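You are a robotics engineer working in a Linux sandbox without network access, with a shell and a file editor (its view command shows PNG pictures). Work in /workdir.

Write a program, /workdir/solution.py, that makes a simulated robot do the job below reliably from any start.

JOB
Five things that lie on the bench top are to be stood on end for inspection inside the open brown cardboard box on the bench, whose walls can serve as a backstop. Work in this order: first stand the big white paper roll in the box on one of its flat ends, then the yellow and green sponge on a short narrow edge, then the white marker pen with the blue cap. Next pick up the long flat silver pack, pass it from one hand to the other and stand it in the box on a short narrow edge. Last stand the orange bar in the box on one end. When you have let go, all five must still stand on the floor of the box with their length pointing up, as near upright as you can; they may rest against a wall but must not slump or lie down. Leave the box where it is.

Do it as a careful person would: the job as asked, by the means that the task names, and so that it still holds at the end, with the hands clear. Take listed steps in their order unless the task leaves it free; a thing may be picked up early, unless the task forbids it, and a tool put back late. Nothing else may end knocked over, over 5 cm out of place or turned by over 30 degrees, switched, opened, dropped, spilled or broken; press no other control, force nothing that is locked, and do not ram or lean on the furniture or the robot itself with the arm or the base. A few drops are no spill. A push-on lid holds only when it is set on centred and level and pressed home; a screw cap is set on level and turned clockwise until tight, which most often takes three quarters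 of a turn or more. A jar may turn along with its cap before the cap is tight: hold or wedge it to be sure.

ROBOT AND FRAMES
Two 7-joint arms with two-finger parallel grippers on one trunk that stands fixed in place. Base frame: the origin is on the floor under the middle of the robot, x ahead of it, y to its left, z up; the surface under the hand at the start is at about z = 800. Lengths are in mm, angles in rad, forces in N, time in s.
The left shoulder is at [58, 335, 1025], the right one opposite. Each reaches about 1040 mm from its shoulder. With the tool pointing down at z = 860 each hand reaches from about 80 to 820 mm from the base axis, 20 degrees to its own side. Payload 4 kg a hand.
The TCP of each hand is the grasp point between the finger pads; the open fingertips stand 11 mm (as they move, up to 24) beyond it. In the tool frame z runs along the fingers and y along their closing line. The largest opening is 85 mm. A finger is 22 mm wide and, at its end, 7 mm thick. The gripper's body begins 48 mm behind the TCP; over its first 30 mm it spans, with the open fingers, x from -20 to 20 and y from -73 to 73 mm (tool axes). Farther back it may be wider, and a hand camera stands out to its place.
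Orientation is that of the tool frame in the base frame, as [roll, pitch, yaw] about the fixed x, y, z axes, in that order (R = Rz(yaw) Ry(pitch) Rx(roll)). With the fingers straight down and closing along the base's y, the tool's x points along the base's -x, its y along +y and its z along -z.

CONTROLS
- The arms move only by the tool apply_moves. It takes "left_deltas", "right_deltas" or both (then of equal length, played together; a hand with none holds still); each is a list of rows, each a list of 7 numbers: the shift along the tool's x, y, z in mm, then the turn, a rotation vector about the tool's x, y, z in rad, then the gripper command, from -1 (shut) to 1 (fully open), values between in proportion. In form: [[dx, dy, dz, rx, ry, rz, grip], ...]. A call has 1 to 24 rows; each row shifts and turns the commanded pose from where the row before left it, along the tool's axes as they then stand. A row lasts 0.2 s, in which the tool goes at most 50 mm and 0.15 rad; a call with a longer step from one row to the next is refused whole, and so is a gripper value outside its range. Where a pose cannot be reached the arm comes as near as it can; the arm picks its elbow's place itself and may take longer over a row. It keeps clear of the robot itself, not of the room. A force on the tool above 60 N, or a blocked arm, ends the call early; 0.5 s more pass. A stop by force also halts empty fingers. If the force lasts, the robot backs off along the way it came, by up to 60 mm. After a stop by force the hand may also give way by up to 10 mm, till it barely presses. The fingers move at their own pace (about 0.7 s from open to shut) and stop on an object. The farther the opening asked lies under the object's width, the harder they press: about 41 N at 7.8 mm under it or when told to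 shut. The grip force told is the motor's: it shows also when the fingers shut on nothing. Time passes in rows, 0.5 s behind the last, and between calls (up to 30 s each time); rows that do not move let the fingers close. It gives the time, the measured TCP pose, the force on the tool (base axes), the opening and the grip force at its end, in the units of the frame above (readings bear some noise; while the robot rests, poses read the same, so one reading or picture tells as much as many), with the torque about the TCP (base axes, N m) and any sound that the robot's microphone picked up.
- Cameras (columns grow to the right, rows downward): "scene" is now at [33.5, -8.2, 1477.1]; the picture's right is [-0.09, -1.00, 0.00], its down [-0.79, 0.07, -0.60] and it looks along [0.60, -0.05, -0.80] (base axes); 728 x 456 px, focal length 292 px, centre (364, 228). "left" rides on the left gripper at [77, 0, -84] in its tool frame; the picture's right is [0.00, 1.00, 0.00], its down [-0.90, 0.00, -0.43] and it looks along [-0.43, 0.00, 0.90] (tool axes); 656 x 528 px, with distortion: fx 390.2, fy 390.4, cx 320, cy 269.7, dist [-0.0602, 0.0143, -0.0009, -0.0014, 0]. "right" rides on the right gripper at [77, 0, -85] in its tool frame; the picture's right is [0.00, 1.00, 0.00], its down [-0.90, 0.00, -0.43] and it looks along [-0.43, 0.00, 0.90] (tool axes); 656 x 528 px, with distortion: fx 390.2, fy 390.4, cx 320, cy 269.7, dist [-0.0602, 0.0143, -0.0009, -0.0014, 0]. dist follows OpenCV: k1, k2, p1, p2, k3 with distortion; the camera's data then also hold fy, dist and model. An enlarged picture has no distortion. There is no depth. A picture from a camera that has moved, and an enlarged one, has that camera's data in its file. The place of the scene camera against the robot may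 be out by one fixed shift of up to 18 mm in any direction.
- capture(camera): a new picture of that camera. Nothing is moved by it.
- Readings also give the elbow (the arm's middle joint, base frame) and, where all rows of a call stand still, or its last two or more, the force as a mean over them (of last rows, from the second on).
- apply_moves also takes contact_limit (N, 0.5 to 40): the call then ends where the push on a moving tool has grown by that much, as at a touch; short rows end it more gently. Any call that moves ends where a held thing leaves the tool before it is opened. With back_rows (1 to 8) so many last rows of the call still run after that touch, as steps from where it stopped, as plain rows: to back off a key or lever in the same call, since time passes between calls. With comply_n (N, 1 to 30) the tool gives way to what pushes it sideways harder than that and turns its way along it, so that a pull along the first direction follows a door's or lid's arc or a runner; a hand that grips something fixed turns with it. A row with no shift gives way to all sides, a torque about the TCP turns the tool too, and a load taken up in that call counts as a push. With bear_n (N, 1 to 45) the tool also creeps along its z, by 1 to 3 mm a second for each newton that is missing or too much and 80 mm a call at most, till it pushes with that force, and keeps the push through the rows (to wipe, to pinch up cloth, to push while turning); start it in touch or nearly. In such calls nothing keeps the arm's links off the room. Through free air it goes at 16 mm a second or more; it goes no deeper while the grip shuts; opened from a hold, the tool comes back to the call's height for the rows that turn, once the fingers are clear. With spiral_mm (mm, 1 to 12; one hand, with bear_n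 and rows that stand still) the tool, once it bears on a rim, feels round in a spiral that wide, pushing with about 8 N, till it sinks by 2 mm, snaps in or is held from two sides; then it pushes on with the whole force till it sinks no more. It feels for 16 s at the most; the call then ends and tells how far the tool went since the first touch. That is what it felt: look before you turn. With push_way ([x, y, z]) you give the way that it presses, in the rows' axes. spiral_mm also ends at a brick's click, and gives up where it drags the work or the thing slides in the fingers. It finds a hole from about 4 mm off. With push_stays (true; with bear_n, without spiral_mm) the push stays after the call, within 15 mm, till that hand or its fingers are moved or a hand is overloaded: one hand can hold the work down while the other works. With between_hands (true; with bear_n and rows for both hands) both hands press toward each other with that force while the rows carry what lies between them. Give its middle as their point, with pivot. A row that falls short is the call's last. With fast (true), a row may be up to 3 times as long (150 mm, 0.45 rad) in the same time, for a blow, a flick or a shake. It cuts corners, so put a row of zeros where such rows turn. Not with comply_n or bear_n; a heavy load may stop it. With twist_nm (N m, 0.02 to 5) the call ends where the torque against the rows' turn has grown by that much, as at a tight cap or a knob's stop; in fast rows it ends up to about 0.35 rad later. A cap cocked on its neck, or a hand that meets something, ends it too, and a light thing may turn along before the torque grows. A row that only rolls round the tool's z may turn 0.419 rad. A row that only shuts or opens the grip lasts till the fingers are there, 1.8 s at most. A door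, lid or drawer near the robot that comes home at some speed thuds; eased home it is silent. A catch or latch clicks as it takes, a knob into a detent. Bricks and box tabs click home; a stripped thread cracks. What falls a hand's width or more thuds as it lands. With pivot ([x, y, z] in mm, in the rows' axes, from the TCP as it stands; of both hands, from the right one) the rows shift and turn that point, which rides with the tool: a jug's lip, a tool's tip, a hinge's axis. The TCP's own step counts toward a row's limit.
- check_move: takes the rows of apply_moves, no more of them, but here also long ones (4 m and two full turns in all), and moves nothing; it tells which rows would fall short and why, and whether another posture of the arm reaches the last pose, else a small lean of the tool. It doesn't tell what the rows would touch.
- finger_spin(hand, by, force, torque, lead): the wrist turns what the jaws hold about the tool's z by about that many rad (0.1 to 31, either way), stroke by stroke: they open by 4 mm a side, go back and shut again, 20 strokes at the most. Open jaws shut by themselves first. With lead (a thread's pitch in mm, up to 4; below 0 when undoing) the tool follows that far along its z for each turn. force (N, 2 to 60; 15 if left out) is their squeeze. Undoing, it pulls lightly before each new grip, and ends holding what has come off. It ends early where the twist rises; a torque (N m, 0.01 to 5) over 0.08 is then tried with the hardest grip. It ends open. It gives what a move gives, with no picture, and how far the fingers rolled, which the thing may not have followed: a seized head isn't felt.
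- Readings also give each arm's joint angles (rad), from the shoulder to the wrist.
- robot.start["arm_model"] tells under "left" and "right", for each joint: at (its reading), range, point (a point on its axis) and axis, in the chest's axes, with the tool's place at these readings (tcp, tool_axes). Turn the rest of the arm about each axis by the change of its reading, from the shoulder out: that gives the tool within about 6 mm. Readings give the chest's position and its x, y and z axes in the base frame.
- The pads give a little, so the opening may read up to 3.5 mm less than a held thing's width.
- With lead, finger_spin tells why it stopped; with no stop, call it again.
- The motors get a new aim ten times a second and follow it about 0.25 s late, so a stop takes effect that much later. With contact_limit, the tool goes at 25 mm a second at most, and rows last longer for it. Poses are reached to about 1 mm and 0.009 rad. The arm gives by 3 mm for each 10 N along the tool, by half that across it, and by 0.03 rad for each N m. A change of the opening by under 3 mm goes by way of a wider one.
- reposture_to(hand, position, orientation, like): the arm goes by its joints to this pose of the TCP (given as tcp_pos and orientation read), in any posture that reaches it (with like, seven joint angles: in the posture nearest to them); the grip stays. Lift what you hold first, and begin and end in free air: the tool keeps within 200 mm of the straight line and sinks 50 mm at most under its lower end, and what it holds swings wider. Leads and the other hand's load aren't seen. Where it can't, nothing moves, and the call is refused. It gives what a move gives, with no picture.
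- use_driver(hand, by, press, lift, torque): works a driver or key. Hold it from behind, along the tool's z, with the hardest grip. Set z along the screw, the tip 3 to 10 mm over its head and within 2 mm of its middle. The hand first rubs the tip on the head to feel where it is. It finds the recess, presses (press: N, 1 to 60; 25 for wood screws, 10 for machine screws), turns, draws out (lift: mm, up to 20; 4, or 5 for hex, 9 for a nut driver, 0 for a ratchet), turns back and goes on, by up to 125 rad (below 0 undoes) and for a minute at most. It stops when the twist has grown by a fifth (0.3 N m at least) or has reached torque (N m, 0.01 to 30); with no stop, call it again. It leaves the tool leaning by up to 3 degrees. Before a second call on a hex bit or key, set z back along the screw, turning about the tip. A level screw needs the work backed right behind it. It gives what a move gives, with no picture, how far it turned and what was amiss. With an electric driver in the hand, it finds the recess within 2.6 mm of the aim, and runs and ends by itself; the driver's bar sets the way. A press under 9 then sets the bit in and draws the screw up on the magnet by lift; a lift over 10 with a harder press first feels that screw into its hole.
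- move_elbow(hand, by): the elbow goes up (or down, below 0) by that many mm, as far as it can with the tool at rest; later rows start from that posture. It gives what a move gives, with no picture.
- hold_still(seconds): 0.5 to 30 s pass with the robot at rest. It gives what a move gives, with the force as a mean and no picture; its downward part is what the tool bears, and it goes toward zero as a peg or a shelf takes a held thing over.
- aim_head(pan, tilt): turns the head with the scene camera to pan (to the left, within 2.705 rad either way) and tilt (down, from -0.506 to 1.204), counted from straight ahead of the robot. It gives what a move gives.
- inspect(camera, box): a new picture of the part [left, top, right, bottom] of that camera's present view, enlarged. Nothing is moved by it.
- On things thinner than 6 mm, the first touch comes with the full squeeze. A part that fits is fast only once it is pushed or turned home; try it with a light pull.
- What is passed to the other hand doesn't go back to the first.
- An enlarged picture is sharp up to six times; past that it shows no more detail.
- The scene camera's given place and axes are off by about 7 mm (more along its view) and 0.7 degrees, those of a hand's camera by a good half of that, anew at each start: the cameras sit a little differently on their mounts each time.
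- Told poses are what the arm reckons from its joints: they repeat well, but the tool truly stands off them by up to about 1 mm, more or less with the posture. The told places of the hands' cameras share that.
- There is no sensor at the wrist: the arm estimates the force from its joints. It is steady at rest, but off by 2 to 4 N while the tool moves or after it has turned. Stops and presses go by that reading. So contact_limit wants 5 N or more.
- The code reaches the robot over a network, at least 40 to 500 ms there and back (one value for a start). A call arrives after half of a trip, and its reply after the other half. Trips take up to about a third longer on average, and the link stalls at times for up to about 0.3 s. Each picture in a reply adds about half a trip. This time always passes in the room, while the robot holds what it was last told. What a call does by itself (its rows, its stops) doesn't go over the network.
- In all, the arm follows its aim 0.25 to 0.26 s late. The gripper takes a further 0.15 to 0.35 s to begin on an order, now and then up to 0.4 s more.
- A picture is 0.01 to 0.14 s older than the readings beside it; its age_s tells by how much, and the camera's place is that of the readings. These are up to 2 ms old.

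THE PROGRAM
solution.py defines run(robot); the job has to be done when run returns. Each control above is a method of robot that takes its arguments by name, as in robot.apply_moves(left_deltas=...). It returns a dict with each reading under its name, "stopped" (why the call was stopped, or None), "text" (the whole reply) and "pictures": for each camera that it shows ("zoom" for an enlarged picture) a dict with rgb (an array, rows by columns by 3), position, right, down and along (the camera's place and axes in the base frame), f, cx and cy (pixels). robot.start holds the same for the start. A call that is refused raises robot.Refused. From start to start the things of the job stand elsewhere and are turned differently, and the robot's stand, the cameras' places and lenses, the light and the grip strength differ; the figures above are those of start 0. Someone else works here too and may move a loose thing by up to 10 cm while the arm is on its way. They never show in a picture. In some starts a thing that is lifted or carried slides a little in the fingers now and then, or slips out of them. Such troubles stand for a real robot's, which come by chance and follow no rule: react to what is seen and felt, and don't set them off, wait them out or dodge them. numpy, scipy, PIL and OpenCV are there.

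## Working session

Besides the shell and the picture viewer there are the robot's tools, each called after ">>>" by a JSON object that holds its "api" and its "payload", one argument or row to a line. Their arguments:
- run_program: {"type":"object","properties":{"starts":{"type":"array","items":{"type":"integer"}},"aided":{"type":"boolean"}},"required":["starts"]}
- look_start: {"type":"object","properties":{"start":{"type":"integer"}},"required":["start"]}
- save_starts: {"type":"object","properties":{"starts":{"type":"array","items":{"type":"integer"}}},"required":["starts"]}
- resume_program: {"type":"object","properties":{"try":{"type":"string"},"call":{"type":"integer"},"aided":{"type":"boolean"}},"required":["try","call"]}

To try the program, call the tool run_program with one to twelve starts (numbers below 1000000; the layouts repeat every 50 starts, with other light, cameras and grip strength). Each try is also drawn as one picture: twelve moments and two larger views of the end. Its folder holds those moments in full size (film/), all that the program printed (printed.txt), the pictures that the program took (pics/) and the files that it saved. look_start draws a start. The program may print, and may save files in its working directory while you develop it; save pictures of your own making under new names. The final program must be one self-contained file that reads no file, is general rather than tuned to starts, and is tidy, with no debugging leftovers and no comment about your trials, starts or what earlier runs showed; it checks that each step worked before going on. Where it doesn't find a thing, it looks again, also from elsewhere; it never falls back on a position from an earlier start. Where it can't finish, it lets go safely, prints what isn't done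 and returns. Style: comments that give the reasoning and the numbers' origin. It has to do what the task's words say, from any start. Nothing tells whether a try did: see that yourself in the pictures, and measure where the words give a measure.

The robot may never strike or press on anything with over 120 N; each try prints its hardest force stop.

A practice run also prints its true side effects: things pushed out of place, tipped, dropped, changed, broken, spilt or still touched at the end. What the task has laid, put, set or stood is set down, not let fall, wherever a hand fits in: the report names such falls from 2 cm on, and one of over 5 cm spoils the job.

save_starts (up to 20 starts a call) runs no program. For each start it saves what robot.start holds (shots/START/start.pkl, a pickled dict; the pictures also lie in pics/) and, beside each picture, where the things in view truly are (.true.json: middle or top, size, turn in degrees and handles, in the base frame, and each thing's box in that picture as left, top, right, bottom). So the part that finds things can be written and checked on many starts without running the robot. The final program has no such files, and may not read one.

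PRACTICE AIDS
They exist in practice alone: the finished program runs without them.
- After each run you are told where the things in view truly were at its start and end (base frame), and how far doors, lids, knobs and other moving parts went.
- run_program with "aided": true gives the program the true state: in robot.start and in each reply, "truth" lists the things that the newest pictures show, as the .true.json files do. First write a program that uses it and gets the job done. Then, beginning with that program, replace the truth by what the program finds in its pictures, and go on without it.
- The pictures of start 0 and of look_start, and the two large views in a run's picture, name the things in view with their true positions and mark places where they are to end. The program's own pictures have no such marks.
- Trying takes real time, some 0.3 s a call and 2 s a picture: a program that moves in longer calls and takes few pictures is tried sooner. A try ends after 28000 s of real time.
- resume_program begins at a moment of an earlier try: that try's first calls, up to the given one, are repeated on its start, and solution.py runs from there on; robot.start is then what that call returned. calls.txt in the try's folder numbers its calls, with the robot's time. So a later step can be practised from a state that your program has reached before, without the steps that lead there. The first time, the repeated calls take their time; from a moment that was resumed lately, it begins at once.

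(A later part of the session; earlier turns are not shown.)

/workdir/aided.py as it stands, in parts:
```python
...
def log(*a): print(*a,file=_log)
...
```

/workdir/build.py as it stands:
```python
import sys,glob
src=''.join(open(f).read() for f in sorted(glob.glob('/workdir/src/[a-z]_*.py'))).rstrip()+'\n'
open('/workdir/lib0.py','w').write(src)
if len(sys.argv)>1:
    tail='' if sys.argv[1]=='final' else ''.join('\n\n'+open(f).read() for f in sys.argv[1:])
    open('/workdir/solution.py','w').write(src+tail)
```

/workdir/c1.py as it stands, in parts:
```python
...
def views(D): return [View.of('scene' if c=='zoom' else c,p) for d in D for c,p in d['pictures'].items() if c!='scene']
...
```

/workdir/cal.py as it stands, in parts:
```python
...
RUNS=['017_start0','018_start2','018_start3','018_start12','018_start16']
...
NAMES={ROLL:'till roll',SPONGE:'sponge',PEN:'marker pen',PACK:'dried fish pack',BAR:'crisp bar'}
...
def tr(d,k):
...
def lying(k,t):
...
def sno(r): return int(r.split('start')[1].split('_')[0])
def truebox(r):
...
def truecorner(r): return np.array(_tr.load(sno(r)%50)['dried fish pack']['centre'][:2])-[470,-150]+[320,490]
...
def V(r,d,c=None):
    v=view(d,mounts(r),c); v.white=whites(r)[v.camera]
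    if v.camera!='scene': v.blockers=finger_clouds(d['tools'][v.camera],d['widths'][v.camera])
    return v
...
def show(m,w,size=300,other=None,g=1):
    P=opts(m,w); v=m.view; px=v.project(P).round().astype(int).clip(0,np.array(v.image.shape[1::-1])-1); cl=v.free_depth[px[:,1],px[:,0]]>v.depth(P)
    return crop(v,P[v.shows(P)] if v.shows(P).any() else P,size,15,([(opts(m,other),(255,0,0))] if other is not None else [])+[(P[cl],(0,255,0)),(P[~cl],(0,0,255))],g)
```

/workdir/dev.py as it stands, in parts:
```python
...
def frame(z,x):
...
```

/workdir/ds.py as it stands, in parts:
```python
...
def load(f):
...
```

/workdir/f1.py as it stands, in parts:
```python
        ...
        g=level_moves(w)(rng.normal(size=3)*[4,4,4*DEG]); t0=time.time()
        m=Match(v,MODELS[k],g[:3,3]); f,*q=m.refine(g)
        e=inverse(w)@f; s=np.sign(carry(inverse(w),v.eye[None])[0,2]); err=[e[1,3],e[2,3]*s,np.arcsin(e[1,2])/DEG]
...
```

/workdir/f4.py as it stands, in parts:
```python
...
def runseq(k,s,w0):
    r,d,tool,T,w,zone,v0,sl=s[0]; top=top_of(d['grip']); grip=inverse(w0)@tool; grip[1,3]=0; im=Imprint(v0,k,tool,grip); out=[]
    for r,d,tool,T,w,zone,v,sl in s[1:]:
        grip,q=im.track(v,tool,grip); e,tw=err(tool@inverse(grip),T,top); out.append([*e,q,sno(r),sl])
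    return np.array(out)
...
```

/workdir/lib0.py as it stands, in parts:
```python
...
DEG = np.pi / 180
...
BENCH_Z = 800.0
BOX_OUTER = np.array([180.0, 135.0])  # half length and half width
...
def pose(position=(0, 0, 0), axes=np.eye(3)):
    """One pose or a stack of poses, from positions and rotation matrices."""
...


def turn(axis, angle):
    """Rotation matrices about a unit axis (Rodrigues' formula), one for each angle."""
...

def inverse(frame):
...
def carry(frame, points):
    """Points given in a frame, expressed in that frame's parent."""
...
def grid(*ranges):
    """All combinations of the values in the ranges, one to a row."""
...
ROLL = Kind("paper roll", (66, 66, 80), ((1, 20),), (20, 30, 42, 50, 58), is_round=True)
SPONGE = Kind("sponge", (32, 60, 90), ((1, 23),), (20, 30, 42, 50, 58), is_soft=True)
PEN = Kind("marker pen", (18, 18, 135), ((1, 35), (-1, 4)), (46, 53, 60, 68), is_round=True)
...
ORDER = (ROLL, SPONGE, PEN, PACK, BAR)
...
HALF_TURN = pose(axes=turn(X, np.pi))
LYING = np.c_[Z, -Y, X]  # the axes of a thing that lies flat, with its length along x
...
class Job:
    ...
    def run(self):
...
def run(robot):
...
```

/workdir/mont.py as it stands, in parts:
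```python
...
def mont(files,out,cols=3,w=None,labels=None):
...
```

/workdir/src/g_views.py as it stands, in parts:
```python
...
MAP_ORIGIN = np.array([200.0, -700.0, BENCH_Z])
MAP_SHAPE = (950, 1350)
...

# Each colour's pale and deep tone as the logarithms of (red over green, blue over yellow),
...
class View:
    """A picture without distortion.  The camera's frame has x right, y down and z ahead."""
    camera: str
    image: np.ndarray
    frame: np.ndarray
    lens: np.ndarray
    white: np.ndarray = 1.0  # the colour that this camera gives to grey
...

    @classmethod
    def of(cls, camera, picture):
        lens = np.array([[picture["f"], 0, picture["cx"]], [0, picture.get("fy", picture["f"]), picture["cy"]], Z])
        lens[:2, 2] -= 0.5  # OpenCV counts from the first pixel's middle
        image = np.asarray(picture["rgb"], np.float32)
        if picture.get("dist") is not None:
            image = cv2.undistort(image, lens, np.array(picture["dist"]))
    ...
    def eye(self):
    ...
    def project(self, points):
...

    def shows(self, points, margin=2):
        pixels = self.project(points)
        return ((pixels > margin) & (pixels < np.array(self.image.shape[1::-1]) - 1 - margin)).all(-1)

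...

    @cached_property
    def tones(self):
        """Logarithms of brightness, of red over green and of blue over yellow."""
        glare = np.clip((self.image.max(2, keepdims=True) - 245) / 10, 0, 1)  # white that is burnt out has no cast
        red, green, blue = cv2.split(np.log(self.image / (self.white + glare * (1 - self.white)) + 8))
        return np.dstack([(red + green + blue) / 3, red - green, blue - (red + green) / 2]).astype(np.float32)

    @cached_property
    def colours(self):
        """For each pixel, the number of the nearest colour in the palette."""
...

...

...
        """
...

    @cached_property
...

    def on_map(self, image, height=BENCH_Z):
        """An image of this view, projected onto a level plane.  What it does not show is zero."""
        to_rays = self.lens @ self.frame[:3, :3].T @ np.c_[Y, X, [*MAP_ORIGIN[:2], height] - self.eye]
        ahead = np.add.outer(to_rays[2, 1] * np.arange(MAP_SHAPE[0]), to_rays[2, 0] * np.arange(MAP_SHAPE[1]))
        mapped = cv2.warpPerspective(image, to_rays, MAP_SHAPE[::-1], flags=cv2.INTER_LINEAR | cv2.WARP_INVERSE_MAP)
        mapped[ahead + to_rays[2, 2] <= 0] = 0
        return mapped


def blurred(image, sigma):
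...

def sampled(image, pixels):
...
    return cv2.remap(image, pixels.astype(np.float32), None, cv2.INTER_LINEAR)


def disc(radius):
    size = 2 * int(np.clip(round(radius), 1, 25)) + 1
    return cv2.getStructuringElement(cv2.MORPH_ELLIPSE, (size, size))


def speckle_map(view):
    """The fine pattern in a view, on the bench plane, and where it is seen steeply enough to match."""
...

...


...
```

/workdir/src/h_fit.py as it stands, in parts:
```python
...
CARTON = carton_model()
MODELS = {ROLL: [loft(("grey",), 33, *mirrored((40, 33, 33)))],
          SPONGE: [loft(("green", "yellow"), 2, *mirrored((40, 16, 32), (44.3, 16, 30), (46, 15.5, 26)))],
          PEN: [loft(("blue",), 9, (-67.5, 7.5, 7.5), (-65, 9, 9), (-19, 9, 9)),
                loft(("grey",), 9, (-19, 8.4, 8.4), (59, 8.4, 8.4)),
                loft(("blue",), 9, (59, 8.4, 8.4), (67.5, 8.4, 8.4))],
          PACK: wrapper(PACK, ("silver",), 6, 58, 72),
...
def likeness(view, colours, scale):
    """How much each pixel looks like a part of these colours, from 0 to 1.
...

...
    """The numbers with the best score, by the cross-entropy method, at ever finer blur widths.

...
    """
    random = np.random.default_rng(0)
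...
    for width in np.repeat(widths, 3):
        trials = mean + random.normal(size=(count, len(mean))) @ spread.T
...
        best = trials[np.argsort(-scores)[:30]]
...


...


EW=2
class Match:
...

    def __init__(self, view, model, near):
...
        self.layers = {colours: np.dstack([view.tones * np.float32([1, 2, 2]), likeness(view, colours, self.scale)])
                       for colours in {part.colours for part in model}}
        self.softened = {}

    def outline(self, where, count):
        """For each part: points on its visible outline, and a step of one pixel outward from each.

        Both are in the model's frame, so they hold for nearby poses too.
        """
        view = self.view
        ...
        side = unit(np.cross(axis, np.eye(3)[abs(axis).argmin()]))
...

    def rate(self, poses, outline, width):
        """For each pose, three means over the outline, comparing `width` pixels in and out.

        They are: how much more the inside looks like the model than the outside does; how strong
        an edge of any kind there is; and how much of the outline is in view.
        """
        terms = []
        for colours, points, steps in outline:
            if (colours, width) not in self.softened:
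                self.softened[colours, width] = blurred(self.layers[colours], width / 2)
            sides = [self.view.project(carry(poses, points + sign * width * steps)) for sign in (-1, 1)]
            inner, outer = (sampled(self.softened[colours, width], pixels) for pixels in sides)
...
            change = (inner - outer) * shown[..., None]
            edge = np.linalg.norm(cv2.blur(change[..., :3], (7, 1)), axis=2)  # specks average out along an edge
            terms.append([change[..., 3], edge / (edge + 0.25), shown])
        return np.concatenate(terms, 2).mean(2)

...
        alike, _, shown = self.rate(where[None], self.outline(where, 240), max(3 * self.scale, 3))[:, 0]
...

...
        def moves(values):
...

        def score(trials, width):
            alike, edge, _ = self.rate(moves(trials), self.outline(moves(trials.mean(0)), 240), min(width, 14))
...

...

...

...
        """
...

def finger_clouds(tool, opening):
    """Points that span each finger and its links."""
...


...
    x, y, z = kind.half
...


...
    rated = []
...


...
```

```bash
cd /workdir && python3 - <<'EOF'
s=open('src/g_views.py').read()
a=s.index("    @cached_property\n    def clear"); b=s.index("    def on_map")
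s=s[:a]+'''    def first_hit(self, clouds, pixels):
        """The depth at which each pixel's ray first meets the convex hull of one of the clouds.

        The hulls are widened by 1.5 mm, so that they take in the outlines that they stand for.
        """
        rays = np.c_[pixels, np.ones(len(pixels))] @ np.linalg.inv(self.lens).T @ self.frame[:3, :3].T
        depths = np.full(len(rays), np.inf)
        for points in clouds:
            faces = np.unique(ConvexHull(points - self.eye).equations.round(5), axis=0)
            slopes = (rays @ faces[:, :3].T + 1e-9).astype(np.float32)
            crossings = np.float32(1.5 - faces[:, 3]) / slopes
            entering = np.where(slopes < 0, crossings, 0).max(1)
            leaving = np.where(slopes > 0, crossings, np.inf).min(1)
            depths = np.minimum(depths, np.where(entering < leaving, entering, np.inf))
        return depths

    @cached_property
    def free_depth(self):
        """How far each pixel sees before something known blocks its view."""
        rows, columns = (np.arange(1, size, 3) for size in self.image.shape[:2])
        depth = np.minimum(self.first_hit(self.blockers, grid(rows, columns)[:, ::-1]), FAR).astype(np.float32)
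        depth = cv2.resize(depth.reshape(len(rows), -1), self.image.shape[1::-1], interpolation=cv2.INTER_NEAREST)
        return cv2.erode(depth * (self.image.max(2) > 0), disc(2), borderValue=0)

'''+s[b:]
s=s.replace("    hidden: tuple = ()  # clouds of points that span whatever is known to block the view","    blockers: tuple = ()  # a cloud of points for each known convex body that may be in the way")
s=s.replace("MAP_SHAPE = (950, 1350)\n","MAP_SHAPE = (950, 1350)\nFAR = 5000.0\n")
s=s.replace('''    def scale(self, points):
        """Pixels to the mm at the points."""
        return self.lens[0, 0] / np.maximum((points - self.eye) @ self.frame[:3, 2], 1)
''','''    def depth(self, points):
        return np.maximum((points - self.eye) @ self.frame[:3, 2], 1)
''')
a=s.index("    def point_at"); b=s.index("    def depth(")
s=s[:a]+s[b:]
s=s.replace('''def disc(radius):''','''def sampled(image, pixels):
    """The image's values at a table of places; zero outside of it."""
    return cv2.remap(image, pixels.astype(np.float32), None, cv2.INTER_LINEAR)


def disc(radius):''')
s=s.rstrip()+'''


def bench_top(views):
    """The bench's front left corner: that of the quadrant which holds the most speckle."""
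    specks, seen = np.zeros(MAP_SHAPE), np.zeros(MAP_SHAPE, bool)
    for view in views:
        pattern, usable = speckle_map(view)
        # Speckle is everywhere, so it passes a median; single edges do not.
        strength = cv2.medianBlur(np.uint8(np.minimum(4000 * blurred(abs(pattern), 1.5), 255)), 21)
        greyish = view.on_map(blurred(np.float32(view.colours == 0), 2)) > 0.5
        specks = np.maximum(specks, greyish * strength / np.median(strength[usable & greyish]))
        seen |= usable
    votes = np.where(seen, np.where(specks > 0.5, 1, -1), 0)[:450]  # short of where the carton stands
    row, column = np.unravel_index(votes[::-1].cumsum(0)[::-1].cumsum(1).argmax(), votes.shape)
    return MAP_ORIGIN[:2] + [row, column]


def white_of(views):
    """The colour that a camera gives to the grey bench top, which fills most of these views."""
    pixels = np.concatenate([view.on_map(view.image)[150:450:6, 300:1100:6].reshape(-1, 3) for view in views])
    pixels = pixels[(pixels.min(1) > 90) & (pixels.max(1) < 245)]
    return np.median(pixels / pixels.mean(1, keepdims=True), axis=0)


'''
open('src/g_views.py','w').write(s)

s=open('src/h_fit.py').read()
head=s[:s.index("def climb(")]
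s=head+'''def climb(score, spreads, widths, boldness=1.0):
    """The numbers with the best score, by the cross-entropy method, at ever finer blur widths.

    `spreads` are their likely sizes; a slight pull toward zero settles what the picture leaves open.
    Returns the score and the numbers.
    """
    random = np.random.default_rng(0)
    mean, spread, count = np.zeros(len(spreads)), boldness * np.diag(spreads), 1500
    for width in np.repeat(widths, 3):
        trials = mean + random.normal(size=(count, len(mean))) @ spread.T
        scores = score(trials, width) - 0.007 * ((trials / spreads) ** 2).sum(1)
        best = trials[np.argsort(-scores)[:30]]
        mean, count = best.mean(0), 400
        spread = np.linalg.cholesky(2 * np.cov(best.T) + 1e-4 * np.diag(spreads) ** 2)
    return scores.max(), mean


# `quality` is 1 if the visible part of the outline fits perfectly; `shown` is that part's share.
Fit = namedtuple("Fit", "where quality shown")


EW=2
class Match:
    """Measures how well a model's outline fits a view of the neighbourhood of a point."""

    def __init__(self, view, model, near):
        self.view, self.model = view, model
        self.scale = view.lens[0, 0] / view.depth(near)  # pixels to the mm
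        self.layers = {colours: np.dstack([view.tones * np.float32([1, 2, 2]), likeness(view, colours, self.scale)])
                       for colours in {part.colours for part in model}}
        self.softened = {}

'''+s[s.index("    def outline(self, where, count)"):s.index("    def rate(")]+'''    def rate(self, poses, outline, width):
        """For each pose, three means over the outline, comparing `width` pixels in and out.

        They are: how much more the inside looks like the model than the outside does; how strong
        an edge of any kind there is; and how much of the outline is in view.
        """
        terms = []
        for colours, points, steps in outline:
            if (colours, width) not in self.softened:
                self.softened[colours, width] = blurred(self.layers[colours], width / 2)
            sides = [self.view.project(carry(poses, points + sign * width * steps)) for sign in (-1, 1)]
            inner, outer = (sampled(self.softened[colours, width], pixels) for pixels in sides)
            free = np.minimum(*(sampled(self.view.free_depth, pixels) for pixels in sides))
            shown = np.float32(free > self.view.depth(carry(poses, points)))
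            change = (inner - outer) * shown[..., None]
            edge = np.linalg.norm(cv2.blur(change[..., :3], (7, 1)), axis=2)  # specks average out along an edge
            terms.append([change[..., 3], edge / (edge + 0.25), shown])
        return np.concatenate(terms, 2).mean(2)

    def judge(self, where):
        alike, _, shown = self.rate(where[None], self.outline(where, 240), max(3 * self.scale, 3))[:, 0]
        return Fit(where, alike / max(shown, 0.01), shown)

    def refine(self, where, shift=6.0, angle=6 * DEG):
        """The best fit near a pose, which may be shifted level and turned about the vertical."""
        def moves(values):
            return pose(where[:3, 3] + values * [1, 1, 0], turn(Z, values[..., 2]) @ where[:3, :3])

        def score(trials, width):
            alike, edge, _ = self.rate(moves(trials), self.outline(moves(trials.mean(0)), 240), min(width, 14))
            return alike + EW * edge  # colours bleed into shadows, so edges count for more

        widths = [max(5 * self.scale, 4), max(2.5 * self.scale, 3), 2.5, 1.5]
        return self.judge(moves(climb(score, np.array([shift, shift, angle]), widths)[1]))

    def search(self, rest, places, allowed, angles):
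        """Fits of the model resting like `rest` at the allowed places of a level grid.

        Only those places are tried at which the model's first part would have its colour.
        """
        first = self.model[0]
        anchor = rest[:3, :3] @ first.points.mean(0)
        places = places + (rest[2, 3] + anchor[2]) * Z
        hits = allowed & (sampled(blurred(self.layers[first.colours][..., 3], 3 * self.scale),
                                  self.view.project(places)) > 0.6)
        count, patches = cv2.connectedComponents(np.uint8(hits))
        found = []
        for patch in np.argsort(-np.bincount(patches.ravel(), minlength=count)[1:])[:6] + 1:
            points = places[patches == patch]
            points = points[::len(points) // 600 + 1]
            rated = []
            for swing in turn(Z, angles):
                poses = pose(points - swing @ anchor, swing @ rest[:3, :3])
                outline = self.outline(pose(poses[:, :3, 3].mean(0), poses[0, :3, :3]), 70)
                alike = self.rate(poses, outline, max(6 * self.scale, 4))[0]
                rated.append((alike.max(), poses[alike.argmax()]))
            found.append(max(rated, key=lambda entry: entry[0]))
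        found.sort(key=lambda entry: -entry[0])
        return [self.refine(where) for alike, where in found[:2] if alike > max(0.15, 0.6 * found[0][0])]


def edge_field(view):
    """The direction of the edge at each pixel, as a vector of twice its angle, and its strength.

    Doubling the angle makes it the same whether the light side is left or right.
    """
    tones = blurred(np.log(view.image + 40), 1.3)  # the offset keeps the grain in dark parts small
    dx, dy = (cv2.Sobel(tones, cv2.CV_32F, *order) / 8 for order in ((1, 0), (0, 1)))
    strength = np.sqrt((dx ** 2 + dy ** 2).sum(2))
    field = np.dstack([(dx ** 2 - dy ** 2).sum(2), 2 * (dx * dy).sum(2)])
    return field * ((view.free_depth == FAR) / (strength ** 2 + 0.02 ** 2))[..., None], strength


class Imprint:
    """The edges that a thing shows in the fingers, noted while its grip is still known.

    Later pictures are compared with this one, so errors of camera and model cancel out.
    """

    def __init__(self, view, kind, tool, grip):
        field, strength = edge_field(view)
        where = tool @ inverse(grip)
        clouds = [carry(where, part.points) for part in MODELS[kind]]
        corners = view.project(np.concatenate(clouds))
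        ridge = (strength >= 0.9 * cv2.dilate(strength, disc(1))) & (np.linalg.norm(field, axis=2) > 0.35)
        pixels = np.argwhere(ridge)[:, ::-1]
        pixels = pixels[((pixels > corners.min(0) - 12) & (pixels < corners.max(0) + 12)).all(1)]
        pixels = np.random.default_rng(0).permutation(pixels)[:2500]
        depths = view.first_hit(clouds, pixels)
        pixels, depths = pixels[np.isfinite(depths)][:800], depths[np.isfinite(depths)][:800]
        rays = np.c_[pixels, np.ones(len(pixels))] @ np.linalg.inv(view.lens).T
        self.points = carry(inverse(where) @ view.frame, depths[:, None] * rays)
        self.edges = field[pixels[:, 1], pixels[:, 0]]
        # Between two flat pads a thing can slide and turn about their closing line.  Roll and
        # sponge show only one end, which tells little of their turn, and a turn hardly harms them.
        self.spreads = np.array([4, 0.4, 4, (1 if kind in (ROLL, SPONGE) else 3) * DEG])

    def track(self, view, tool, grip):
        """The present grip, given the last known one, and how well the edges agree (0 to 1)."""
        def moves(values):
            slide = pose(values[..., :3] + 8 * Z, turn(Y, values[..., 3])) @ pose(-8 * Z)  # about the pads' middle
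            return tool @ slide @ inverse(grip)

        def score(trials, width):
            return (sampled(fields[width], view.project(carry(moves(trials), self.points))) * self.edges).sum(2).mean(1)

        field = edge_field(view)[0]
        fields = {width: blurred(field, width) for width in (4, 2.5, 1.5, 0.8)}
        # Stripes in the print give false peaks, hence several climbs.
        climbs = [climb(score, self.spreads, list(fields), boldness) for boldness in (0.25, 0.9, 1.5)]
        agreement, values = max(climbs, key=lambda entry: entry[0])
        return inverse(moves(values)) @ tool, agreement / (self.edges ** 2).sum(1).mean()


'''+s[s.index("def finger_clouds"):]
s=s.rstrip()+'''


def rests(kind):
    """The ways in which a thing can rest on a level surface at z = 0, the usual one first."""
    x, y, z = kind.half
    flat, on_edge, on_end = pose(x * Z, LYING), pose(y * Z, LYING @ turn(Z, np.pi / 2)), pose(z * Z)
    return {ROLL: [flat, on_end], SPONGE: [flat, on_edge, on_end], PEN: [flat, on_end, on_end @ HALF_TURN]}.get(
        kind, [flat, on_edge])


def find(view, kind, height, middle, reach, is_allowed):
    """The best fit of a thing that rests at a height, within reach of a middle point, or None."""
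    steps = [np.arange(-span, span + 1, 6) for span in np.broadcast_to(reach, 2)]
    places = (grid(*steps, [0]) + [*middle, height]).reshape(len(steps[0]), -1, 3)
    match = Match(view, MODELS[kind], np.array([*middle, height]))
    rated = []
    for number, rest in enumerate(rests(kind)):
        is_disc = kind.is_round and abs(rest[2, 2]) > 0.9
        angles = np.arange(1 if is_disc else 36 if kind is PEN else 18) * 10 * DEG
        for fit in match.search(rest, places, is_allowed(places), angles):
            # An outline that is mostly hidden proves little, and an unusual rest needs more proof.
            rated.append((fit.quality * min(1, fit.shown / 0.7) - (0.06 if number else 0), fit))
    return max(rated, key=lambda entry: entry[0], default=None)


def find_carton(view):
    places = grid(np.arange(500, 1100, 15), np.arange(-500, 400, 15), [BENCH_Z]).reshape(40, -1, 3)
    fits = Match(view, CARTON, places[20, 30]).search(np.eye(4), places, True, np.arange(0, 180, 6) * DEG)
    return max(fits, key=lambda fit: fit.quality * fit.shown, default=None)


'''
open('src/h_fit.py','w').write(s)
c=open('cal.py').read()
c=c.replace("v.hidden=","v.blockers=").replace("cl=v.clear[px[:,1],px[:,0]]>0","cl=v.free_depth[px[:,1],px[:,0]]>v.depth(P)")
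open('cal.py','w').write(c)
t=open('f1.py').read().replace("f=m.refine(level_moves(g),np.array([7,7,7*DEG])); q=m.quality(f)","f,*q=m.refine(g)"); open('f1.py','w').write(t)
t=open('f4.py').read().replace("Imprint(v0,MODELS[k],","Imprint(v0,k,"); open('f4.py','w').write(t)
EOF
python3 build.py; cat > f5.py <<'EOF'
# survey: corner, white, carton, things in the scene tiles
from cal import *
import mont
ims=[];L=[]
for r in RUNS[int(sys.argv[1])::2]:
    D=ds.run(r,('tile',)); T=[V(r,d) for d in D]; t0=time.time()
    w=white_of(T); c=bench_top(T[:2]); b=truebox(r); f=find_carton(T[2]); e=inverse(b)@f.where
    o=f'{sno(r):2d} w{abs(w-T[0].white).max():.3f} corner{c-truecorner(r)} box{f.where[:2,3]-b[:2,3]} {np.arcsin(e[0,1]*e[0,0])/DEG:.1f} q{f.quality:.2f}'
    if sno(r) in(2,5,9,10): ims.append(show(Match(T[2],CARTON,b[:3,3]),f.where,480)); L.append(r)
    for v in T: v.blockers=tuple(carry(f.where,p.points) for p in CARTON[1:])
    d0=ds.run(r,('survey',))[0]
    for k in ORDER:
        t=tr(d0,k) or _tr.load(sno(r))[NAMES[k]]; w=lying(k,t)
        ok=lambda p:(p[...,0]>c[0]-10)&(p[...,1]<c[1]+10)&((abs(carry(inverse(f.where),p)[...,:2])>BOX_OUTER).any(-1))
        F=[(find(v,k,800,m,(270,320),ok),v) for v,m in zip(T,((510,285),(510,-245)))]; F=sorted([a for a in F if a[0]],key=lambda a:-a[0][0])
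        if not F: o+=f' | {k.name} NONE'; continue
        (s,g),v=F[0]; e=inverse(w)@g.where; dist=np.linalg.norm(e[:3,3]); an=np.arccos(min(1,e[2,2] if k is PEN else abs(e[2,2])))/DEG
        wrong=max([a[0][0] for a in F if np.linalg.norm(a[0][1].where[:3,3]-w[:3,3])>40],default=0)
        o+=f' | {dist:.0f} {an:.0f} {s:.2f}/{wrong:.2f}'
        if dist>6 or an>6 or abs(e[0,0])<.9: o+='*'; ims.append(show(Match(v,MODELS[k],w[:3,3]),g.where,480,w)); L.append(r+k.name)
    print(o,f'{time.time()-t0:.0f}s',flush=True)
mont.mont(ims[:8] or [np.zeros((9,9,3),np.uint8)],f'v/p{sys.argv[1]}.png',4,None,L or [''])
EOF
export OMP_NUM_THREADS=1; (python3 f5.py 0 > v/o1 2>&1 &  python3 f5.py 1 > v/o2 2>&1; wait); cat v/o1 v/o2; python3 mont.py v/a.png 1 1600 v/p0.png v/p1.png
```

```text
 0 w0.001 corner[-1. -3.] box[ 2.2 -1.4] -0.2 q0.89 | 1 1 0.51/0.30 | 1 0 0.94/0.00 | 1 1 0.70/0.00 | 2 0 0.81/0.27 | 344 74 0.28/0.28* 11s
 3 w0.000 corner[-1. -2.] box[ 1.2 -0.6] 0.3 q0.88 | 1 0 0.69/0.37 | 1 0 0.91/0.00 | 2 1 0.76/0.00 | 1 0 0.83/0.23 | 1 0 0.53/0.00 9s
16 w0.001 corner[ 0. -5.] box[ 1.9 -1.6] 0.1 q0.75 | 1 0 0.70/0.38 | 2 1 0.94/0.00 | 1 1 0.75/0.46 | 1 0 0.75/0.34 | 2 0 0.48/0.00 10s
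 5 w0.002 corner[ 0. -1.] box[0.9 0.1] 0.5 q0.72 | 1 0 0.75/0.38 | 1 1 0.89/0.00 | 2 0 0.75/0.00 | 1 0 0.85/0.27 | 2 0 0.38/0.00 14s
 7 w0.003 corner[-1. -3.] box[ 2.8 -2.4] -0.2 q0.85 | 2 1 0.68/0.37 | 1 0 0.94/0.00 | 1 0 0.78/0.00 | 2 0 0.80/0.36 | 342 76 0.24/0.24* 11s
 9 w0.000 corner[-1. -6.] box[ 0.4 -2.5] 0.3 q0.86 | 4 2 0.60/0.48 | 1 0 0.93/0.00 | 3 0 0.79/0.00 | 2 0 0.88/0.39 | 1 0 0.41/0.00 8s
11 w0.001 corner[ 1. -5.] box[2.8 0. ] -0.3 q0.86 | 1 0 0.66/0.48 | 1 0 0.93/0.00 | 2 0 0.80/0.00 | 1 0 0.76/0.31 | 1 0 0.40/0.00 10s
14 w0.002 corner[ 0. -4.] box[ 1.6 -1.6] 0.4 q0.91 | 2 1 0.79/0.37 | 2 0 0.93/0.24 | 1 1 0.78/0.00 | 1 0 0.79/0.25 | 1 0 0.42/0.00 8s
17 w0.002 corner[ 1. -4.] box[1.3 0.5] -0.1 q0.89 | 1 1 0.80/0.50 | 1 1 0.94/0.00 | 1 0 0.81/0.00 | 0 0 0.71/0.22 | 2 0 0.41/0.00 7s
 2 w0.001 corner[ 1. -5.] box[ 2.6 -0.3] 0.1 q0.88 | 2 0 0.56/0.35 | 1 0 0.96/0.00 | 2 1 0.70/0.00 | 0 0 0.81/0.39 | 2 0 0.32/0.00 13s
12 w0.001 corner[-1. -2.] box[2.5 0.4] 0.1 q0.93 | 0 0 0.66/0.36 | 2 0 0.94/0.09 | 1 0 0.76/0.00 | 1 0 0.72/0.32 | 2 0 0.41/0.00 12s
 4 w0.001 corner[-4. -1.] box[ 1.8 -0.4] -0.4 q0.85 | 1 1 0.60/0.46 | 1 0 0.95/0.00 | 1 0 0.75/0.00 | 1 0 0.86/0.36 | 0 0 0.40/0.00 11s
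 6 w0.001 corner[ 0. -3.] box[ 1.6 -0. ] 0.2 q0.88 | 1 0 0.71/0.49 | 1 0 0.95/0.00 | 1 0 0.74/0.42 | 1 0 0.83/0.40 | 2 0 0.35/0.00 11s
 8 w0.001 corner[-1. -2.] box[ 4.  -1.8] -0.1 q0.89 | 3 2 0.83/0.40 | 1 0 0.91/0.00 | 1 1 0.78/0.48 | 1 0 0.85/0.35 | 1 0 0.41/0.00 10s
10 w0.000 corner[-2. -4.] box[ 1.6 -2.6] 0.3 q0.88 | 4 3 0.71/0.49 | 1 0 0.94/0.00 | 1 0 0.79/0.00 | 3 0 0.84/0.45 | 3 0 0.41/0.00 10s
13 w0.000 corner[-1. -2.] box[-0.2 -0.3] 0.2 q0.91 | 3 1 0.69/0.39 | 1 1 0.94/0.00 | 0 1 0.76/0.00 | 2 0 0.76/0.27 | 3 0 0.38/0.00 10s
15 w0.001 corner[-1. -5.] box[ 0.1 -2.1] 0.2 q0.73 | 2 2 0.63/0.38 | 2 0 0.96/0.19 | 1 0 0.78/0.00 | 1 0 0.85/0.33 | 1 0 0.35/0.00 8s
```

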